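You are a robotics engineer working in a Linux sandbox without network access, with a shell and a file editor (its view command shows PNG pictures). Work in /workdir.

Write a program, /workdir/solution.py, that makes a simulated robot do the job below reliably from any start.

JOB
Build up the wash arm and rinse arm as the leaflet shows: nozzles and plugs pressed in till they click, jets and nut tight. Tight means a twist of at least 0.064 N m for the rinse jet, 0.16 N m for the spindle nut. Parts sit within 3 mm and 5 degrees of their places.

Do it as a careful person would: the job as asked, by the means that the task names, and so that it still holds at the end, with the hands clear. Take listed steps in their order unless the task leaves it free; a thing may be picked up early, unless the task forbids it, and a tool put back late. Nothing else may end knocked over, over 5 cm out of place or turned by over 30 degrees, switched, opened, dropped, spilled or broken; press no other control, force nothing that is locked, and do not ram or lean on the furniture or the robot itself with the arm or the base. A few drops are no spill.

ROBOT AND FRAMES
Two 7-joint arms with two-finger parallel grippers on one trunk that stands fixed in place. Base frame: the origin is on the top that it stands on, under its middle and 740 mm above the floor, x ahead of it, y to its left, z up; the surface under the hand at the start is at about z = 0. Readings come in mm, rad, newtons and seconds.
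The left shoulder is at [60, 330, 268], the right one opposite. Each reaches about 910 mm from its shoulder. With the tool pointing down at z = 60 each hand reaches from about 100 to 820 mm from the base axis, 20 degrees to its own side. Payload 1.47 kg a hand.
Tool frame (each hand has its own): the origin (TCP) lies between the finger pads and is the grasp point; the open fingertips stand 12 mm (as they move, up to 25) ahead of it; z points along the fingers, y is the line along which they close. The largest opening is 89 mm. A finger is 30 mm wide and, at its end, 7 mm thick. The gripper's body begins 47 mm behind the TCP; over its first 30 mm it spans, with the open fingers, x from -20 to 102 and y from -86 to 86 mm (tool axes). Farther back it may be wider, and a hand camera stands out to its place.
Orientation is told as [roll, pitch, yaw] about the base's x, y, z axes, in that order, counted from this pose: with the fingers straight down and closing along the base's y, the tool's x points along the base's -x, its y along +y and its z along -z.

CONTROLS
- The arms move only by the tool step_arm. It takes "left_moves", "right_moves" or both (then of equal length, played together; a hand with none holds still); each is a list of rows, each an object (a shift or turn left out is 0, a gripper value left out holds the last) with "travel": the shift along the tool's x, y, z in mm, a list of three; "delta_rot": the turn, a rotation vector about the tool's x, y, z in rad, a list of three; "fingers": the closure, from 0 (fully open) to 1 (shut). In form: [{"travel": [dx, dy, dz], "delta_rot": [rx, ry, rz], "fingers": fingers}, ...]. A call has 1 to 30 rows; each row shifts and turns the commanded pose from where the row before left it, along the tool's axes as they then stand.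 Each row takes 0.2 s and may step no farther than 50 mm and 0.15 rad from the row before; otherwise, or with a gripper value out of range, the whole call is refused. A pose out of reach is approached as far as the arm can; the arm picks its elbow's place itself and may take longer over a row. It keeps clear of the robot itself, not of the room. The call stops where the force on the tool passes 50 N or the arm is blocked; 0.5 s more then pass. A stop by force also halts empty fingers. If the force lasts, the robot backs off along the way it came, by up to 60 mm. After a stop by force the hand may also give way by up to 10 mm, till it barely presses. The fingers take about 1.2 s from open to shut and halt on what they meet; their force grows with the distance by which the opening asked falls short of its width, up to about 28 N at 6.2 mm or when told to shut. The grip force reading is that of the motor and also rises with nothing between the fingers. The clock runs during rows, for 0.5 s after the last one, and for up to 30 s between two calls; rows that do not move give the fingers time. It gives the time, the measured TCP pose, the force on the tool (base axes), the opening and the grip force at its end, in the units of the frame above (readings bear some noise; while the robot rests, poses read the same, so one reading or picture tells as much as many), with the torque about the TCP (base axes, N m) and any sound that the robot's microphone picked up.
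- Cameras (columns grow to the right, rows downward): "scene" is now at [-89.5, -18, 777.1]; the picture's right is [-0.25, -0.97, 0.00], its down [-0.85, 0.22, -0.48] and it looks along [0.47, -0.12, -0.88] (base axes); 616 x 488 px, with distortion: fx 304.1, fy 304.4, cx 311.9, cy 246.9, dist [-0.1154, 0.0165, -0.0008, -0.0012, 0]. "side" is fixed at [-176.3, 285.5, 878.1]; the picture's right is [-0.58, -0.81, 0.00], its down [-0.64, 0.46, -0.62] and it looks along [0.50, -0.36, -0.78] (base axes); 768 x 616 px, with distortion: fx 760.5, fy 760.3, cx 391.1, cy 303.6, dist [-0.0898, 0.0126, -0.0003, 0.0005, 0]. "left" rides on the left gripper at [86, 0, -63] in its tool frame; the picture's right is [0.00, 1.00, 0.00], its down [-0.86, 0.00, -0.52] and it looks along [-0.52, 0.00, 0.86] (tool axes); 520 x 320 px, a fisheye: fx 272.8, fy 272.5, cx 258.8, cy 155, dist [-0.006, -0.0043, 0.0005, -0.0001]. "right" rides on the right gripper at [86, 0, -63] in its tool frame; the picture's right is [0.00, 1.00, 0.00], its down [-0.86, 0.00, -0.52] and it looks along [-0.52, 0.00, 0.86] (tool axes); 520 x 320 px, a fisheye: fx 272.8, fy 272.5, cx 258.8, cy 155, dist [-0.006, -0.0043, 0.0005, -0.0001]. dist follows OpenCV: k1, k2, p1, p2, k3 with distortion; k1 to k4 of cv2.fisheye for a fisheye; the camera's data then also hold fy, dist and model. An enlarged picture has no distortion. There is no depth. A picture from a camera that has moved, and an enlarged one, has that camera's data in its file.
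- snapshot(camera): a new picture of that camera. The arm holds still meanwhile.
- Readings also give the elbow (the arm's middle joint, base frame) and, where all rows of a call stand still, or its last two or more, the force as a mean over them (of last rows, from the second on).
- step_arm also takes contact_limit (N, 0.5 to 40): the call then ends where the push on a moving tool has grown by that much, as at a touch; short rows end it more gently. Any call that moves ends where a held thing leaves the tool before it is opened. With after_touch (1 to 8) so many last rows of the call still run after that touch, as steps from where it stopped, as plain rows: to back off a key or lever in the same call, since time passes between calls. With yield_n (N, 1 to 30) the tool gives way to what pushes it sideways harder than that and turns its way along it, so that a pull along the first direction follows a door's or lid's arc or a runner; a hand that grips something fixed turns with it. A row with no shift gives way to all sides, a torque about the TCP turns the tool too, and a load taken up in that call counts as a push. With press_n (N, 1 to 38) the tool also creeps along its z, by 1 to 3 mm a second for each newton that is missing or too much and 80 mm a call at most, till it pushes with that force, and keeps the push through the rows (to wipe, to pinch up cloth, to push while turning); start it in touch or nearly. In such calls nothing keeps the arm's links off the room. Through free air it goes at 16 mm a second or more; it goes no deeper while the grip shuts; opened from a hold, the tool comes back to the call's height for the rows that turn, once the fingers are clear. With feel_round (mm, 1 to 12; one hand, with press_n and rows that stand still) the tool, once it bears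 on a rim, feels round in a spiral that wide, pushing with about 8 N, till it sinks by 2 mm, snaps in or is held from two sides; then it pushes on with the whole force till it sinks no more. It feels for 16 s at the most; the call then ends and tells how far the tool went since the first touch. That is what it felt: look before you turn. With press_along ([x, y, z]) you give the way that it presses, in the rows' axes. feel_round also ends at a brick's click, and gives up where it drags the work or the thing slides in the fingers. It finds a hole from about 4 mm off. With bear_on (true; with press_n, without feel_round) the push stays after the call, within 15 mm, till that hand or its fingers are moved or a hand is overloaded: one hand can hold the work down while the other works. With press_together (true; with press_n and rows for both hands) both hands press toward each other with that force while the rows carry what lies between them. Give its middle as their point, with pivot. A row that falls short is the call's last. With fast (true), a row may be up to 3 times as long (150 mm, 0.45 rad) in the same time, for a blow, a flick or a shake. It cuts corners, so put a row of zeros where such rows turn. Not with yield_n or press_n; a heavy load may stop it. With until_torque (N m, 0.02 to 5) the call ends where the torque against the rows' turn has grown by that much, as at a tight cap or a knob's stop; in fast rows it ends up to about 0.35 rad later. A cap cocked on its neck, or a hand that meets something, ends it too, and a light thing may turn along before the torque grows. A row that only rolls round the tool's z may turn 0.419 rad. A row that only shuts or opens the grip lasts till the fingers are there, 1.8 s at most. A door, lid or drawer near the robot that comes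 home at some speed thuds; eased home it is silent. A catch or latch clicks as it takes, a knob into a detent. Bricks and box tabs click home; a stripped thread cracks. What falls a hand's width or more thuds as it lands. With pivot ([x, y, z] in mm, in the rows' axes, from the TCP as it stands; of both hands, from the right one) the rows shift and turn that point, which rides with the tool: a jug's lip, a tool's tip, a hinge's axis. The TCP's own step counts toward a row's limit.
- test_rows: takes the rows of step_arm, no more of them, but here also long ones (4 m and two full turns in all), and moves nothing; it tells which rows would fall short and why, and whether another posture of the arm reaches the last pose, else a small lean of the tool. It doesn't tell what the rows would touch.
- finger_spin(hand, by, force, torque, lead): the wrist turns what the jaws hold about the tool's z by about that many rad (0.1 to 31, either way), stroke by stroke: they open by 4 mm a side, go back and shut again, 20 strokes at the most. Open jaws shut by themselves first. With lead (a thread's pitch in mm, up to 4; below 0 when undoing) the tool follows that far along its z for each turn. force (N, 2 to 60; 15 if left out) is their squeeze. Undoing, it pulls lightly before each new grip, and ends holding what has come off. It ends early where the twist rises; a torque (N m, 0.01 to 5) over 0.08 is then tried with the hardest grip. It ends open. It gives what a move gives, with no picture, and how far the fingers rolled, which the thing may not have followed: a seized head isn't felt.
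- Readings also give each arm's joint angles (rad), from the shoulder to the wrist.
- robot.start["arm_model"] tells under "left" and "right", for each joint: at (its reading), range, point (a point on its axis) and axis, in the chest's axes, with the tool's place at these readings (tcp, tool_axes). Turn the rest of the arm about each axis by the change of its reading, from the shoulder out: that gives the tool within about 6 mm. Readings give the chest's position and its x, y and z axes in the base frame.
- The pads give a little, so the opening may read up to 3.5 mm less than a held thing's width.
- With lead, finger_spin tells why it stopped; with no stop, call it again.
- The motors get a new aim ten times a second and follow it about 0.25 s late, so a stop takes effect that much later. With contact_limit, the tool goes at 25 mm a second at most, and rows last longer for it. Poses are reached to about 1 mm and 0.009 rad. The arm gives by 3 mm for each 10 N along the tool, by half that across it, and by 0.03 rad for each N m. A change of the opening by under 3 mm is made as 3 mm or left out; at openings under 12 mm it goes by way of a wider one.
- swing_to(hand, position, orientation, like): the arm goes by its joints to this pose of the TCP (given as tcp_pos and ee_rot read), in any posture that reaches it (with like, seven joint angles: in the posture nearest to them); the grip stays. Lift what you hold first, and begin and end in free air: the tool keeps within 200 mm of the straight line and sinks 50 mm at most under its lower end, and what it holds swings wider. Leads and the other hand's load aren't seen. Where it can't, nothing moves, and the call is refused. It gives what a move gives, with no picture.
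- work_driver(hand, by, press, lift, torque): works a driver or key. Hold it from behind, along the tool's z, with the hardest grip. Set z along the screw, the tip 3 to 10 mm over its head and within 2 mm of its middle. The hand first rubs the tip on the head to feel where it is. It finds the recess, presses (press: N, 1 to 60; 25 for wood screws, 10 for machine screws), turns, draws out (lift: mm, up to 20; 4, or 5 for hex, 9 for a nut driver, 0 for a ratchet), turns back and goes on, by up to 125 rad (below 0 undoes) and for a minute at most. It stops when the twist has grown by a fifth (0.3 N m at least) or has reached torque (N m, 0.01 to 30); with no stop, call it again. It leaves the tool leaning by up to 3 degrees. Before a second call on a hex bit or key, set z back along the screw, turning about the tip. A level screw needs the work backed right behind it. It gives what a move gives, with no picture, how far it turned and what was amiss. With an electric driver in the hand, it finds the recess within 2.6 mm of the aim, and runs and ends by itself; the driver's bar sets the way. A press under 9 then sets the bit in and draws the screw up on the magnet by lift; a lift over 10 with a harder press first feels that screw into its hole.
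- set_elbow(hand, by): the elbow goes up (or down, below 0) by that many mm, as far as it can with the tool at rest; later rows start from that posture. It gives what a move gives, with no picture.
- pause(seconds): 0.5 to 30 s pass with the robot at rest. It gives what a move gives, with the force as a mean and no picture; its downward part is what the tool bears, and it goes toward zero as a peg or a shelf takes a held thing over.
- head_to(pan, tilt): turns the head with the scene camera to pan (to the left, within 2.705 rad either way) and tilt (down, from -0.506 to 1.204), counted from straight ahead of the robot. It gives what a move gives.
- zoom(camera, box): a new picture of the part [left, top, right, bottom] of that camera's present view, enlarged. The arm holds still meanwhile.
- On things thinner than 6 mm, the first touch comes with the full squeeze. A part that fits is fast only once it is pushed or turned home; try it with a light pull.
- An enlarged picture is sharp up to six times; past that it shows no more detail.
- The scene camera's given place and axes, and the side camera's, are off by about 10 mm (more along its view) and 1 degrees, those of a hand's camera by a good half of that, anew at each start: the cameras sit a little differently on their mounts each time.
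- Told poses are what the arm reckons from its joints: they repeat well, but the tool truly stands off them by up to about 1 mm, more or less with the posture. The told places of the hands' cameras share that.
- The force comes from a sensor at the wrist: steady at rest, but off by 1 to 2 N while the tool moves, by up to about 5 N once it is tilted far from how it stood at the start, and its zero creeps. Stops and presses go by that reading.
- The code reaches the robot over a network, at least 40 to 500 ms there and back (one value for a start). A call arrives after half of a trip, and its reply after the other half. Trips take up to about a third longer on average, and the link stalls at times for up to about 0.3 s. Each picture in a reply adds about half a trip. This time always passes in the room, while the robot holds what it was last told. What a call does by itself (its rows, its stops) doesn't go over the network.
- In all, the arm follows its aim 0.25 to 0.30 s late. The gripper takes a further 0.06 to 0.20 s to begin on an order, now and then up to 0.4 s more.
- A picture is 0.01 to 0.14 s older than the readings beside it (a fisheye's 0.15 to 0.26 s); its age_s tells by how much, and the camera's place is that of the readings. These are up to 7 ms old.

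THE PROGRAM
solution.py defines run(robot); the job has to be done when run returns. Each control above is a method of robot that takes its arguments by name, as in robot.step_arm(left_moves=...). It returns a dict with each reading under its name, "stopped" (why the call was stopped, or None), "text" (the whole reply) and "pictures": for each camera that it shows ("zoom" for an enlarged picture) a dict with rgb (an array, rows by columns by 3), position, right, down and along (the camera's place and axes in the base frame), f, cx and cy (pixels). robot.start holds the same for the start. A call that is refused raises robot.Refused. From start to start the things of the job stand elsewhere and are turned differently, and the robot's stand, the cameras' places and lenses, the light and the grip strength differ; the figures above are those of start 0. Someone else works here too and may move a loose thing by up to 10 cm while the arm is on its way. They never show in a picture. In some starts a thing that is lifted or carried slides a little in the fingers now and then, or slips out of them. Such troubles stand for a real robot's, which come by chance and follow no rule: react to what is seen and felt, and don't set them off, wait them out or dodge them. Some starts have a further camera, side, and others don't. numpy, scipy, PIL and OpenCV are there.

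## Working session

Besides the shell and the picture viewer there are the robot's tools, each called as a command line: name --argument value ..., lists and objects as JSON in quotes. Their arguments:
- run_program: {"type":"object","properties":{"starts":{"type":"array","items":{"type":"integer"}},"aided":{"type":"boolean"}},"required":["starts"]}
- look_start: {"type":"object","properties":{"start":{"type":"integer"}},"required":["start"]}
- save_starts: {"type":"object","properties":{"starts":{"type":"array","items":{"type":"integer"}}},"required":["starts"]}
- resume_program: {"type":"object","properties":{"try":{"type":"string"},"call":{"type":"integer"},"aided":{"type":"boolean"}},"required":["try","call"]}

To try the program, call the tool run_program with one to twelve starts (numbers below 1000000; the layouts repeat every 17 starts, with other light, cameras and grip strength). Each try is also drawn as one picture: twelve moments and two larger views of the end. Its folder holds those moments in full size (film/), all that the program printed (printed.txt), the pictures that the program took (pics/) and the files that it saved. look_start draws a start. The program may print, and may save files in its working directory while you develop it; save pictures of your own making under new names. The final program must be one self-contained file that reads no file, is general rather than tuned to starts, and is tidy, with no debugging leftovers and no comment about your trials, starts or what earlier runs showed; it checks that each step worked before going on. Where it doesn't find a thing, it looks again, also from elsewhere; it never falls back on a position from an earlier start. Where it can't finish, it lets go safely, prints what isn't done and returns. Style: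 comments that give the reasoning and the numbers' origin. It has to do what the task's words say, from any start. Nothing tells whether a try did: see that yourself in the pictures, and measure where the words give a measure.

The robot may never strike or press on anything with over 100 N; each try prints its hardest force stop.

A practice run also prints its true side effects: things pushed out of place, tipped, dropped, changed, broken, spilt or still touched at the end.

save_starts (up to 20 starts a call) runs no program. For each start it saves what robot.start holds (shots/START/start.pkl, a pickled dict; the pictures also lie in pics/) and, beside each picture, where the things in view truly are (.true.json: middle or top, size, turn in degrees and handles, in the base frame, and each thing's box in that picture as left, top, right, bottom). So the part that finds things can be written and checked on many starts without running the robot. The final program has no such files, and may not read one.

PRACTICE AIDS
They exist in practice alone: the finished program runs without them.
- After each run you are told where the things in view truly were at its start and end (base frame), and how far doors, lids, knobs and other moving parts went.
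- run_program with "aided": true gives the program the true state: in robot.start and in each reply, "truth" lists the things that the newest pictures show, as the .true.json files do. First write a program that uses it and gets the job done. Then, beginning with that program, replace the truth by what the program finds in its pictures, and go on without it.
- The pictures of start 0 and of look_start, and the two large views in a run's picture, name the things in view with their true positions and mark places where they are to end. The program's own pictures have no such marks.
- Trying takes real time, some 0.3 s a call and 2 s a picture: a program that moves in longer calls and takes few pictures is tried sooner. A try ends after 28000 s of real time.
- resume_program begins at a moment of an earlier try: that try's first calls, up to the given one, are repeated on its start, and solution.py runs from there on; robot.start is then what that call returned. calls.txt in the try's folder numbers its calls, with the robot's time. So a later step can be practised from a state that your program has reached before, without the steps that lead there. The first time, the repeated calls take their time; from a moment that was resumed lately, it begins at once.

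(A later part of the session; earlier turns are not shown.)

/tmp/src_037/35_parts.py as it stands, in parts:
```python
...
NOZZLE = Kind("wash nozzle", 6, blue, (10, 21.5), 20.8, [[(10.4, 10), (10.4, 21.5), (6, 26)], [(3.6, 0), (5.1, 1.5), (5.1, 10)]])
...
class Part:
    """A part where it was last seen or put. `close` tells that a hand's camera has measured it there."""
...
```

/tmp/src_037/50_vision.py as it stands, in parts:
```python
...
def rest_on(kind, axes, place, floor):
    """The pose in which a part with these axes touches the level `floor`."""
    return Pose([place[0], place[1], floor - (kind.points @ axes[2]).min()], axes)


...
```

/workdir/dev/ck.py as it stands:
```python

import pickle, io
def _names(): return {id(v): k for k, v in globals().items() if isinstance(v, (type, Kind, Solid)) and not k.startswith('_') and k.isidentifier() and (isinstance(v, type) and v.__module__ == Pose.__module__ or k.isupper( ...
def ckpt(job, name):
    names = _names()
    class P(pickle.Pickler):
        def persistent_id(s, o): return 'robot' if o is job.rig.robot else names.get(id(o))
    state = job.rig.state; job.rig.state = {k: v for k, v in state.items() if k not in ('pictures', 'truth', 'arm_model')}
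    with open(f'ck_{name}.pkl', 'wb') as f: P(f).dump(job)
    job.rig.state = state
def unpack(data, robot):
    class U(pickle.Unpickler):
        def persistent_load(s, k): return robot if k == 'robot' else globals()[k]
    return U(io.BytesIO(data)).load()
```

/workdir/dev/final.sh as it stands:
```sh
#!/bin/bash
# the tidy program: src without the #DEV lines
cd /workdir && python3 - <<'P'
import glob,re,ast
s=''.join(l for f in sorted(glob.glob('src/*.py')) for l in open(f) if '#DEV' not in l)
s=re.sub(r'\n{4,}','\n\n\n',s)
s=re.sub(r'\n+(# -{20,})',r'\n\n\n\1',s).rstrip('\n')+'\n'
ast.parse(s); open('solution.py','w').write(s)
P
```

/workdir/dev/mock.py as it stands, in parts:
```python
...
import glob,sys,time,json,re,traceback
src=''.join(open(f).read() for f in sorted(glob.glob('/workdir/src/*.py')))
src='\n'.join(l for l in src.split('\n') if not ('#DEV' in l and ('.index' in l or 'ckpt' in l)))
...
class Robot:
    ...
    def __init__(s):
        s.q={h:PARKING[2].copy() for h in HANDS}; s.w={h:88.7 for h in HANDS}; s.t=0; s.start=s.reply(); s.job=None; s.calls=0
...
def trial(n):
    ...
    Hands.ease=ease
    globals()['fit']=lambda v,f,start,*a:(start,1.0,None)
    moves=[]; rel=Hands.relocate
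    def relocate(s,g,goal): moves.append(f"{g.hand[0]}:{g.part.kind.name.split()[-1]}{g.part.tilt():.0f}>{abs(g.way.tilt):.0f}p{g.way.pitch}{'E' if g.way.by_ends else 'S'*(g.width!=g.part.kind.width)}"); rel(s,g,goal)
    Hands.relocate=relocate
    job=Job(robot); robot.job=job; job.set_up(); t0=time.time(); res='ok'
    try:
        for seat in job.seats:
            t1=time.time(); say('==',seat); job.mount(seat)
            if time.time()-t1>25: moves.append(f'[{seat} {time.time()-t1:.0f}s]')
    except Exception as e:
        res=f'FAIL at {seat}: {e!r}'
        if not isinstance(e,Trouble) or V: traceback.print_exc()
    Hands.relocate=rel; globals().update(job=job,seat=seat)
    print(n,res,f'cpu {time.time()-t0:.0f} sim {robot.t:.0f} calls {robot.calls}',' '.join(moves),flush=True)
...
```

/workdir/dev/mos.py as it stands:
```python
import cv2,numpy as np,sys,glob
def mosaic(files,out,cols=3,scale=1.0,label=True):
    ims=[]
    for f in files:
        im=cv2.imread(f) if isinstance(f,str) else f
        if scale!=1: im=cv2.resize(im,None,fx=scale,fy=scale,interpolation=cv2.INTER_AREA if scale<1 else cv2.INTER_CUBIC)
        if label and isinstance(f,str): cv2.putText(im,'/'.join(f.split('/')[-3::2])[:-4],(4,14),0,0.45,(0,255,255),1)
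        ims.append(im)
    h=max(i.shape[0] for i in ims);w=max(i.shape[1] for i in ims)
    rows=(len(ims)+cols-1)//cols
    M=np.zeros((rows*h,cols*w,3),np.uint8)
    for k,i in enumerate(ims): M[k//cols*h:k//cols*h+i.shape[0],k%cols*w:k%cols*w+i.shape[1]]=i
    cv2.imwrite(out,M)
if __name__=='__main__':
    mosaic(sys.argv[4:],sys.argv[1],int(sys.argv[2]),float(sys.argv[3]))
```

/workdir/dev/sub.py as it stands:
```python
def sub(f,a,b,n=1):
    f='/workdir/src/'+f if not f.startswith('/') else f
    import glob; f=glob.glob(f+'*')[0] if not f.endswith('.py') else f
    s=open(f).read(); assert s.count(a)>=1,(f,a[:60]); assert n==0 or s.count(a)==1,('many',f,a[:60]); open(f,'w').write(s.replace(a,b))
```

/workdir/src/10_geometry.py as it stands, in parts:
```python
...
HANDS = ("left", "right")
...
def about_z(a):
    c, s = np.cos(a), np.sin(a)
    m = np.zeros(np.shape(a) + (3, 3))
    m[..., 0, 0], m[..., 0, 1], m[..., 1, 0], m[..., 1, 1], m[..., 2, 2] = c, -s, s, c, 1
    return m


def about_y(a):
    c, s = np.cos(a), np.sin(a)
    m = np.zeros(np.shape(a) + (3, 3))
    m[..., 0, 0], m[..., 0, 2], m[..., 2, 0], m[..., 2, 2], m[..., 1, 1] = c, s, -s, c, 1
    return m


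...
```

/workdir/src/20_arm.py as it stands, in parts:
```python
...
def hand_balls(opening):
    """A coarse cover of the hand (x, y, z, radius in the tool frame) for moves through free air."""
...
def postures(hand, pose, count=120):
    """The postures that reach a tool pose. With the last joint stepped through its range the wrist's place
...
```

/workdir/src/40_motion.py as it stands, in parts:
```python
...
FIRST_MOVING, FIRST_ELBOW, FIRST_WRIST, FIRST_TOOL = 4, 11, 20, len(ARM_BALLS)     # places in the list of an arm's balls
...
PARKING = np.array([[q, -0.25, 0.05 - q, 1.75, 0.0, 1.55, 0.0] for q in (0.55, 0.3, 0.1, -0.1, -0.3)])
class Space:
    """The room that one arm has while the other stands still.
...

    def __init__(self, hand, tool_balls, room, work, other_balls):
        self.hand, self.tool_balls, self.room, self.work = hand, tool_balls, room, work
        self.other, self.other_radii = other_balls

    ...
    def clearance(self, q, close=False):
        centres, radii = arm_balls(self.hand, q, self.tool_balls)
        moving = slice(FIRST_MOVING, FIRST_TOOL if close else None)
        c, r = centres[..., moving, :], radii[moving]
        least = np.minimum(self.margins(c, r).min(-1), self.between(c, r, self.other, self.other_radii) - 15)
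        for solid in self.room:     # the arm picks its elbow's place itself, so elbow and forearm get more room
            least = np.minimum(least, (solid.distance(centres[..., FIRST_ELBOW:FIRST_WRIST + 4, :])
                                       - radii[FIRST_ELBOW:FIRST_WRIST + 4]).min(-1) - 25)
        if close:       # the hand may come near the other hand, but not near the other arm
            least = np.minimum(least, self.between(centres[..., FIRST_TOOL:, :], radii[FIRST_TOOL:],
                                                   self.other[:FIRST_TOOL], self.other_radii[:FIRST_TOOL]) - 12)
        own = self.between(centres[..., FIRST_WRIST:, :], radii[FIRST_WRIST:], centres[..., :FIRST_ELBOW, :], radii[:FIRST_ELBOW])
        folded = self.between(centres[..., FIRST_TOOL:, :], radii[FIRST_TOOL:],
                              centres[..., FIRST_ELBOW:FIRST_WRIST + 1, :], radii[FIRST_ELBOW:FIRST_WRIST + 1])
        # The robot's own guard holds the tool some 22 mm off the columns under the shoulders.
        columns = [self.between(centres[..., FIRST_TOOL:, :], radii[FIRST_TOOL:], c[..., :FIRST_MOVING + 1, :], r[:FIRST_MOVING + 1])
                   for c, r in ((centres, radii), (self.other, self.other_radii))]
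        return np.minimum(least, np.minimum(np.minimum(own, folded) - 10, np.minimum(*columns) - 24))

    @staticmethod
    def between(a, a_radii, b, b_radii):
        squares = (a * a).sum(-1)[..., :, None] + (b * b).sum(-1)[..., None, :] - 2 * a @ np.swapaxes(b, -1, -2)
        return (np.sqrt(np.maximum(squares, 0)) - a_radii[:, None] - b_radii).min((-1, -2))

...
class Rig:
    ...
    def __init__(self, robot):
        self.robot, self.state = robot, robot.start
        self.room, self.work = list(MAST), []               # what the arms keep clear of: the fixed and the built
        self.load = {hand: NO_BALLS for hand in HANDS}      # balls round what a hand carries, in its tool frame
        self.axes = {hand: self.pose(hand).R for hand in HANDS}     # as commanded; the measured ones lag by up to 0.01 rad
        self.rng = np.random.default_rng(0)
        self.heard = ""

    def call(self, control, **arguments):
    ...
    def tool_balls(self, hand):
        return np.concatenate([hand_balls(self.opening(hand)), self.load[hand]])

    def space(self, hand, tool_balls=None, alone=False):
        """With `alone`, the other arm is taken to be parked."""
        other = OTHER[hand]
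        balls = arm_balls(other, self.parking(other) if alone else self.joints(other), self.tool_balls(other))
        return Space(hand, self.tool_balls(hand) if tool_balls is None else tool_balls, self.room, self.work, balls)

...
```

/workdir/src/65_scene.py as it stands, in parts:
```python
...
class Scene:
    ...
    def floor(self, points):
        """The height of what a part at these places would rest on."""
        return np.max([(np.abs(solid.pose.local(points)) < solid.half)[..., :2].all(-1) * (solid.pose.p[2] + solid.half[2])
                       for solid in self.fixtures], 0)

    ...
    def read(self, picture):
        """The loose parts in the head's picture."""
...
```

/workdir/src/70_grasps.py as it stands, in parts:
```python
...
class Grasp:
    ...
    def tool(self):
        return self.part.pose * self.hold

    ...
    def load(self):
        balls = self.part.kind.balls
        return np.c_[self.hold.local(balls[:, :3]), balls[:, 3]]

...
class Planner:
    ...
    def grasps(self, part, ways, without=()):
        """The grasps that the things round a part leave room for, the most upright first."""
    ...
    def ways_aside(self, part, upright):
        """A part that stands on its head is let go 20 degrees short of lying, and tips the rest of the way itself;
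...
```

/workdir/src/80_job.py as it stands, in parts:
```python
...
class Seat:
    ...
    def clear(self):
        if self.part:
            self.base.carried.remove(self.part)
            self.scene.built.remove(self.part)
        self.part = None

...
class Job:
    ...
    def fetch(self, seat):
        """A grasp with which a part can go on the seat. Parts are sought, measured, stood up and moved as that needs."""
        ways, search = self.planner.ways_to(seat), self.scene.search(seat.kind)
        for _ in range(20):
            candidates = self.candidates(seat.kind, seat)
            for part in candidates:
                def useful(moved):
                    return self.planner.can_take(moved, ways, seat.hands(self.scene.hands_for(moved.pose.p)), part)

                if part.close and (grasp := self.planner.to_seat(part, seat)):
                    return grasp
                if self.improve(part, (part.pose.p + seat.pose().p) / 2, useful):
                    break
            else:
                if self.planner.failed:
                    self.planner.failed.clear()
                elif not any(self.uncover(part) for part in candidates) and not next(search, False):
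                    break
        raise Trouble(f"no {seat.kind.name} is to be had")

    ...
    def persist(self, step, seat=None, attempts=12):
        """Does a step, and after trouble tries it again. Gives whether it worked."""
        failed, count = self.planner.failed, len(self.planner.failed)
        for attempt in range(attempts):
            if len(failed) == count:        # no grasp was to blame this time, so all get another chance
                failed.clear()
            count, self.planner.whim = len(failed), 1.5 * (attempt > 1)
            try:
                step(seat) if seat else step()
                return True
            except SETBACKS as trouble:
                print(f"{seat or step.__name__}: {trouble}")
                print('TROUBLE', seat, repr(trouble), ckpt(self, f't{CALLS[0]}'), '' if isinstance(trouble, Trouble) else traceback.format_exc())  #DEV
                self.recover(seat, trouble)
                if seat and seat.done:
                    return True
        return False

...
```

```bash
cd /workdir && python3 - <<'E'
exec(open('/workdir/dev/sub.py').read())
sub('40','''        # The robot's own guard holds the tool some 22 mm off the columns under the shoulders.
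        columns = [self.between(centres[..., FIRST_TOOL:, :], radii[FIRST_TOOL:], c[..., :FIRST_MOVING + 1, :], r[:FIRST_MOVING + 1])
                   for c, r in ((centres, radii), (self.other, self.other_radii))]
        return np.minimum(least, np.minimum(np.minimum(own, folded) - 10, np.minimum(*columns) - 24))
''','''        # The robot's own guard holds the tool up to 22 mm off the column under its shoulder, and 17 mm off the other one.
        near, far = (self.between(centres[..., FIRST_TOOL:, :], radii[FIRST_TOOL:], c[..., :FIRST_MOVING + 1, :], r[:FIRST_MOVING + 1])
                     for c, r in ((centres, radii), (self.other, self.other_radii)))
        return np.minimum.reduce([least, own - 10, folded - 10, near - 24, far - 20])
''')
E
(OMP_NUM_THREADS=1 timeout 570 python3 dev/mock.py 1 > /tmp/m1.txt 2>&1 &  OMP_NUM_THREADS=1 timeout 570 python3 dev/mock.py 8 > /tmp/m2.txt 2>&1; wait); cut -c1-220 /tmp/m1.txt /tmp/m2.txt; python3 - <<'E'
import json
for t in json.load(open('/workdir/shots/1/pics/000_scene.true.json'))['things']:
    if 'nozzle' in t['name']: print(t['centre'],t['yaw'],t['tilt'])
E
```

```text
    blocker of nozzle[164.9 300.2  18.4] t90 a-139 s1.00 : None
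    blocker of nozzle[164.9 300.2  18.4] t90 a-139 s1.00 : None
    blocker of nozzle[164.9 300.2  18.4] t90 a-139 s1.00 : None
    blocker of nozzle[164.9 300.2  18.4] t90 a-139 s1.00 : None
    blocker of nozzle[164.9 300.2  18.4] t90 a-139 s1.00 : None
    blocker of nozzle[164.9 300.2  18.4] t90 a-139 s1.00 : None
    blocker of nozzle[164.9 300.2  18.4] t90 a-139 s1.00 : None
1 FAIL at wash nozzle at -140 mm: Trouble('no wash nozzle is to be had') cpu 148 sim 1035 calls 493 r:sleeve0>0p0 r:nut0>0p0 l:nozzle90>90p15 l:nozzle90>0p-60 l:nozzle90>90p34 l:nozzle90>0p-56 l:nozzle90>0p30 [wash nozzl
8 ok cpu 43 sim 2105 calls 820 r:sleeve0>0p0 r:washer0>0p0 r:jet0>0p0 l:nozzle90>90p-56 l:nozzle90>0p30 l:nozzle90>90p-15 l:nozzle90>0p30 l:nozzle90>0p-48 l:nozzle90>0p34 l:nozzle90>0p-60 l:nozzle90>90p15 r:nozzle90>0p30
[195.0, 243.0, 19.0] -59.0 90
[166.0, 375.0, 19.0] 46.0 90
[220.0, 339.0, 19.0] -21.0 90
[368.0, 420.0, 11.0] 158.0 90
[315.0, 298.0, 23.0] 90.0 0
[167.0, 302.0, 19.0] -139.0 90
```

```bash
cd /workdir && diff <(cat /tmp/src_037/40_motion.py) src/40_motion.py; sed 's#/workdir/src/#/tmp/src_037/#' dev/mock.py > /tmp/mock_old.py; (OMP_NUM_THREADS=1 timeout 560 python3 /tmp/mock_old.py 1 -v > /tmp/m1.txt 2>&1); grep "take .*nozzle\[16\|^1 " /tmp/m1.txt | cut -c1-250
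```

```text
44,47c44,47
<         # The robot's own guard holds the tool some 22 mm off the column under the shoulder.
<         column = self.between(centres[..., FIRST_TOOL:, :], radii[FIRST_TOOL:],
<                               centres[..., :FIRST_MOVING + 1, :], radii[:FIRST_MOVING + 1])
<         return np.minimum(least, np.minimum(np.minimum(own, folded) - 10, column - 24))
---
>         # The robot's own guard holds the tool up to 22 mm off the column under its shoulder, and 17 mm off the other one.
>         near, far = (self.between(centres[..., FIRST_TOOL:, :], radii[FIRST_TOOL:], c[..., :FIRST_MOVING + 1, :], r[:FIRST_MOVING + 1])
>                      for c, r in ((centres, radii), (self.other, self.other_radii)))
>         return np.minimum.reduce([least, own - 10, folded - 10, near - 24, far - 20])
    take right nozzle[164.9 300.2  18.4] t90 a-139 s1.00 lean 30.0 (0, 90, 26.0) spot [ 8.  0. 18.] 38.0 2.38
    take left nozzle[167.9 377.   18.4] t90 a46 s1.00 lean 60.0 (30, 0, 20.8) spot [-6.5  0.  20.5] 32.8 3.07
1 ok cpu 43 sim 2177 calls 844 r:sleeve0>0p0 r:nut0>0p0 l:nozzle90>90p15 l:nozzle90>0p-60 l:nozzle90>90p34 l:nozzle90>0p-56 r:nozzle90>90p0E l:nozzle90>0p30 l:nozzle90>0p30 l:nozzle90>0p-60 l:plug0>0p0 r:jet90>90p-15 l:jet90>0p-60
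```

```bash
cd /workdir && cat > /tmp/col.py <<'E'
exec(open('/workdir/dev/off.py').read())
say=lambda *a:None
job=load('033_start52','t763'); rig=job.rig; sc=job.scene; P=job.planner
for h in HANDS: rig.state[h+'_joint angles']=PARKING[0].copy()
sc.loose=[]
for place in ([165,300],[150,330],[171,374],[150,260]):
  out=[]
  for yaw in range(0,360,30):
    part=Part(NOZZLE,rest_on(NOZZLE,about_z(np.radians(yaw))@about_y(np.pi/2),place,float(sc.floor(np.array([*place,0.])))),close=True); sc.loose=[part]
    G=list(P.grasps(part,P.ways_aside(part,True)))+list(P.grasps(part,P.ways_aside(part,False)))
    best={}
    for h in HANDS:
        b=-99
        for g in G:
            q=postures(h,g.tool()); q=q[(np.abs(q[:, 0]) < 2.6) & (np.abs(q[:, 2]) < 2.4) & (q[:, 3] > 0.55)]
            if len(q): b=max(b,rig.space(h,hand_balls(g.opening),alone=True).clearance(q,True).max())
        best[h]=round(b)
    out.append(f"{yaw}:{best['left']}/{best['right']}")
  print(place,' '.join(out))
E
OMP_NUM_THREADS=1 timeout 550 python3 /tmp/col.py
```

```text
[165, 300] 0:4/8 30:-5/-5 60:-2/2 90:-3/1 120:-4/0 150:-1/3 180:0/4 210:-5/-5 240:-2/2 270:-3/1 300:-4/0 330:-1/3
[150, 330] 0:-9/-5 30:-20/-22 60:-25/-24 90:-15/-12 120:-25/-22 150:-20/-16 180:-14/-10 210:-20/-22 240:-26/-22 270:-15/-12 300:-25/-21 330:-20/-16
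[171, 374] 0:13/7 30:17/10 60:9/4 90:6/1 120:13/5 150:5/9 180:11/7 210:14/10 240:7/4 270:7/-8 300:13/5 330:5/9
[150, 260] 0:-2/2 30:-1/3 60:5/9 90:-1/3 120:3/7 150:6/10 180:-2/2 210:0/4 240:5/9 270:1/5 300:7/11 330:6/10
```

```bash
cd /workdir && python3 - <<'E'
exec(open('/workdir/dev/sub.py').read())
sub('40','''    def __init__(self, hand, tool_balls, room, work, other_balls):
        self.hand, self.tool_balls, self.room, self.work = hand, tool_balls, room, work
''','''    def __init__(self, hand, tool_balls, room, work, other_balls, leeway=0.0):
        self.hand, self.tool_balls, self.room, self.work, self.leeway = hand, tool_balls, room, work, leeway
''')
sub('40','''near - 24, far - 20])''','''np.minimum(near - 24, far - 20) + self.leeway])''')
sub('40','''        self.rng = np.random.default_rng(0)
        self.heard = ""
''','''        self.leeway = 0.0       # how much nearer to the columns a hand may try to go; at worst the guard holds it back
        self.rng = np.random.default_rng(0)
        self.heard = ""
''')
sub('40','''        return Space(hand, self.tool_balls(hand) if tool_balls is None else tool_balls, self.room, self.work, balls)''',
'''        return Space(hand, self.tool_balls(hand) if tool_balls is None else tool_balls, self.room, self.work, balls, self.leeway)''')
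sub('80','''                if self.planner.failed:
                    self.planner.failed.clear()
''','''                if candidates and not self.rig.leeway:
                    self.rig.leeway = 9.0
                elif self.planner.failed:
                    self.planner.failed.clear()
''')
sub('80','''        failed, count = self.planner.failed, len(self.planner.failed)
''','''        failed, count, self.rig.leeway = self.planner.failed, len(self.planner.failed), 0.0
''')
sub('/workdir/dev/mock.py',"t1=time.time(); say('==',seat);","t1=time.time(); job.rig.leeway=0; say('==',seat);")
E
(OMP_NUM_THREADS=1 timeout 570 python3 dev/mock.py 1 18 > /tmp/m1.txt 2>&1 &  OMP_NUM_THREADS=1 timeout 570 python3 dev/mock.py 2 4 > /tmp/m2.txt 2>&1; wait); cut -c1-260 /tmp/m1.txt /tmp/m2.txt
```

```text
    blocker of nozzle[164.9 300.2  18.4] t90 a-139 s1.00 : None
    blocker of nozzle[164.9 300.2  18.4] t90 a-139 s1.00 : None
    blocker of nozzle[164.9 300.2  18.4] t90 a-139 s1.00 : None
    blocker of nozzle[164.9 300.2  18.4] t90 a-139 s1.00 : None
    blocker of nozzle[164.9 300.2  18.4] t90 a-139 s1.00 : None
1 ok cpu 136 sim 2189 calls 859 r:sleeve0>0p0 r:nut0>0p0 l:nozzle90>90p15 l:nozzle90>0p-60 l:nozzle90>90p34 l:nozzle90>0p-56 l:nozzle90>0p30 [wash nozzle at -60 mm 50s] l:nozzle90>0p-60 [wash nozzle at -100 mm 33s] l:nozzle90>90p-30 r:nozzle90>0p-60 l:plug0>0p
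    blocker of nozzle[164.9 300.2  18.4] t90 a-139 s1.00 : None
    blocker of nozzle[164.9 300.2  18.4] t90 a-139 s1.00 : None
    blocker of nozzle[164.9 300.2  18.4] t90 a-139 s1.00 : None
    blocker of nozzle[164.9 300.2  18.4] t90 a-139 s1.00 : None
    blocker of nozzle[164.9 300.2  18.4] t90 a-139 s1.00 : None
18 ok cpu 134 sim 2054 calls 791 r:sleeve0>0p0 l:nozzle90>90p15 l:nozzle90>0p-60 l:nozzle90>90p34 l:nozzle90>0p-60 l:nozzle90>0p30 [wash nozzle at -60 mm 51s] l:nozzle90>0p-60 [wash nozzle at -100 mm 33s] l:nozzle90>90p-30 r:nozzle90>0p-60 l:plug0>0p0
    blocker of jet[ 145.4 -388.5   14. ] t0 a-134 s1.00 : nut[ 203.3 -382.4   26.8] t0 a-33 s1.00?
    blocker of jet[ 145.4 -388.5   14. ] t0 a-134 s1.00 : nut[ 203.3 -382.4   26.8] t0 a-33 s1.00
2 ok cpu 108 sim 2343 calls 933 r:bush0>0p0 r:jet0>0p0 r:nozzle90>0p-60 l:nozzle90>90p-15 l:nozzle90>0p30 l:nozzle90>90p-15 l:nozzle90>0p-60 l:nozzle90>90p0 l:nozzle90>0p-60 l:nozzle90>0p-48 l:nozzle90>90p0E l:nozzle90>0p-56 l:jet0>0p-48 r:jet0>0p30 r:nut0>0p-
    blocker of jet[ 152.6 -302.1   22. ] t0 a-38 s1.00 : jet[ 167.4 -330.6   22. ] t0 a-159 s1.00
4 ok cpu 93 sim 2325 calls 920 r:sleeve0>0p0 r:washer0>0p0 r:jet0>0p0 l:nozzle90>90p0 l:nozzle90>0p-60 l:nozzle90>90p15 l:nozzle90>0p-60 l:nozzle90>90p30 l:nozzle90>0p-56 l:nozzle90>90p0E l:nozzle90>90p15 r:nozzle90>0p-60 l:nozzle90>0p-60 r:jet0>0p-60 [rinse j
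```

```bash
cd /workdir && dev/final.sh && cp -r src /tmp/src_038 && cp solution.py /tmp/solution_038.py && grep -n "print(\|open(\|DEV\|say(\|LOG\|ckpt" solution.py; grep -n -i "#.*\b\(trial\|run\|runs\|start [0-9]\|earlier\|layout\)" solution.py; awk 'length>132' solution.py | wc -l; python3 -c "
import importlib.util as u; s=u.spec_from_file_location('s','solution.py'); m=u.module_from_spec(s); s.loader.exec_module(m); print('ok')"; rm -rf __pycache__; df -h /workdir | tail -1; du -sh runs
```

```text
2541:                print(f"{seat or step.__name__}: {trouble}")
2565:        print("Not done: " + ", ".join(left) if left else "The wash arm and the rinse arm are built up.")
18
ok
/dev/vda        252G  5.9G   76G   8% /
4.4G	runs
```

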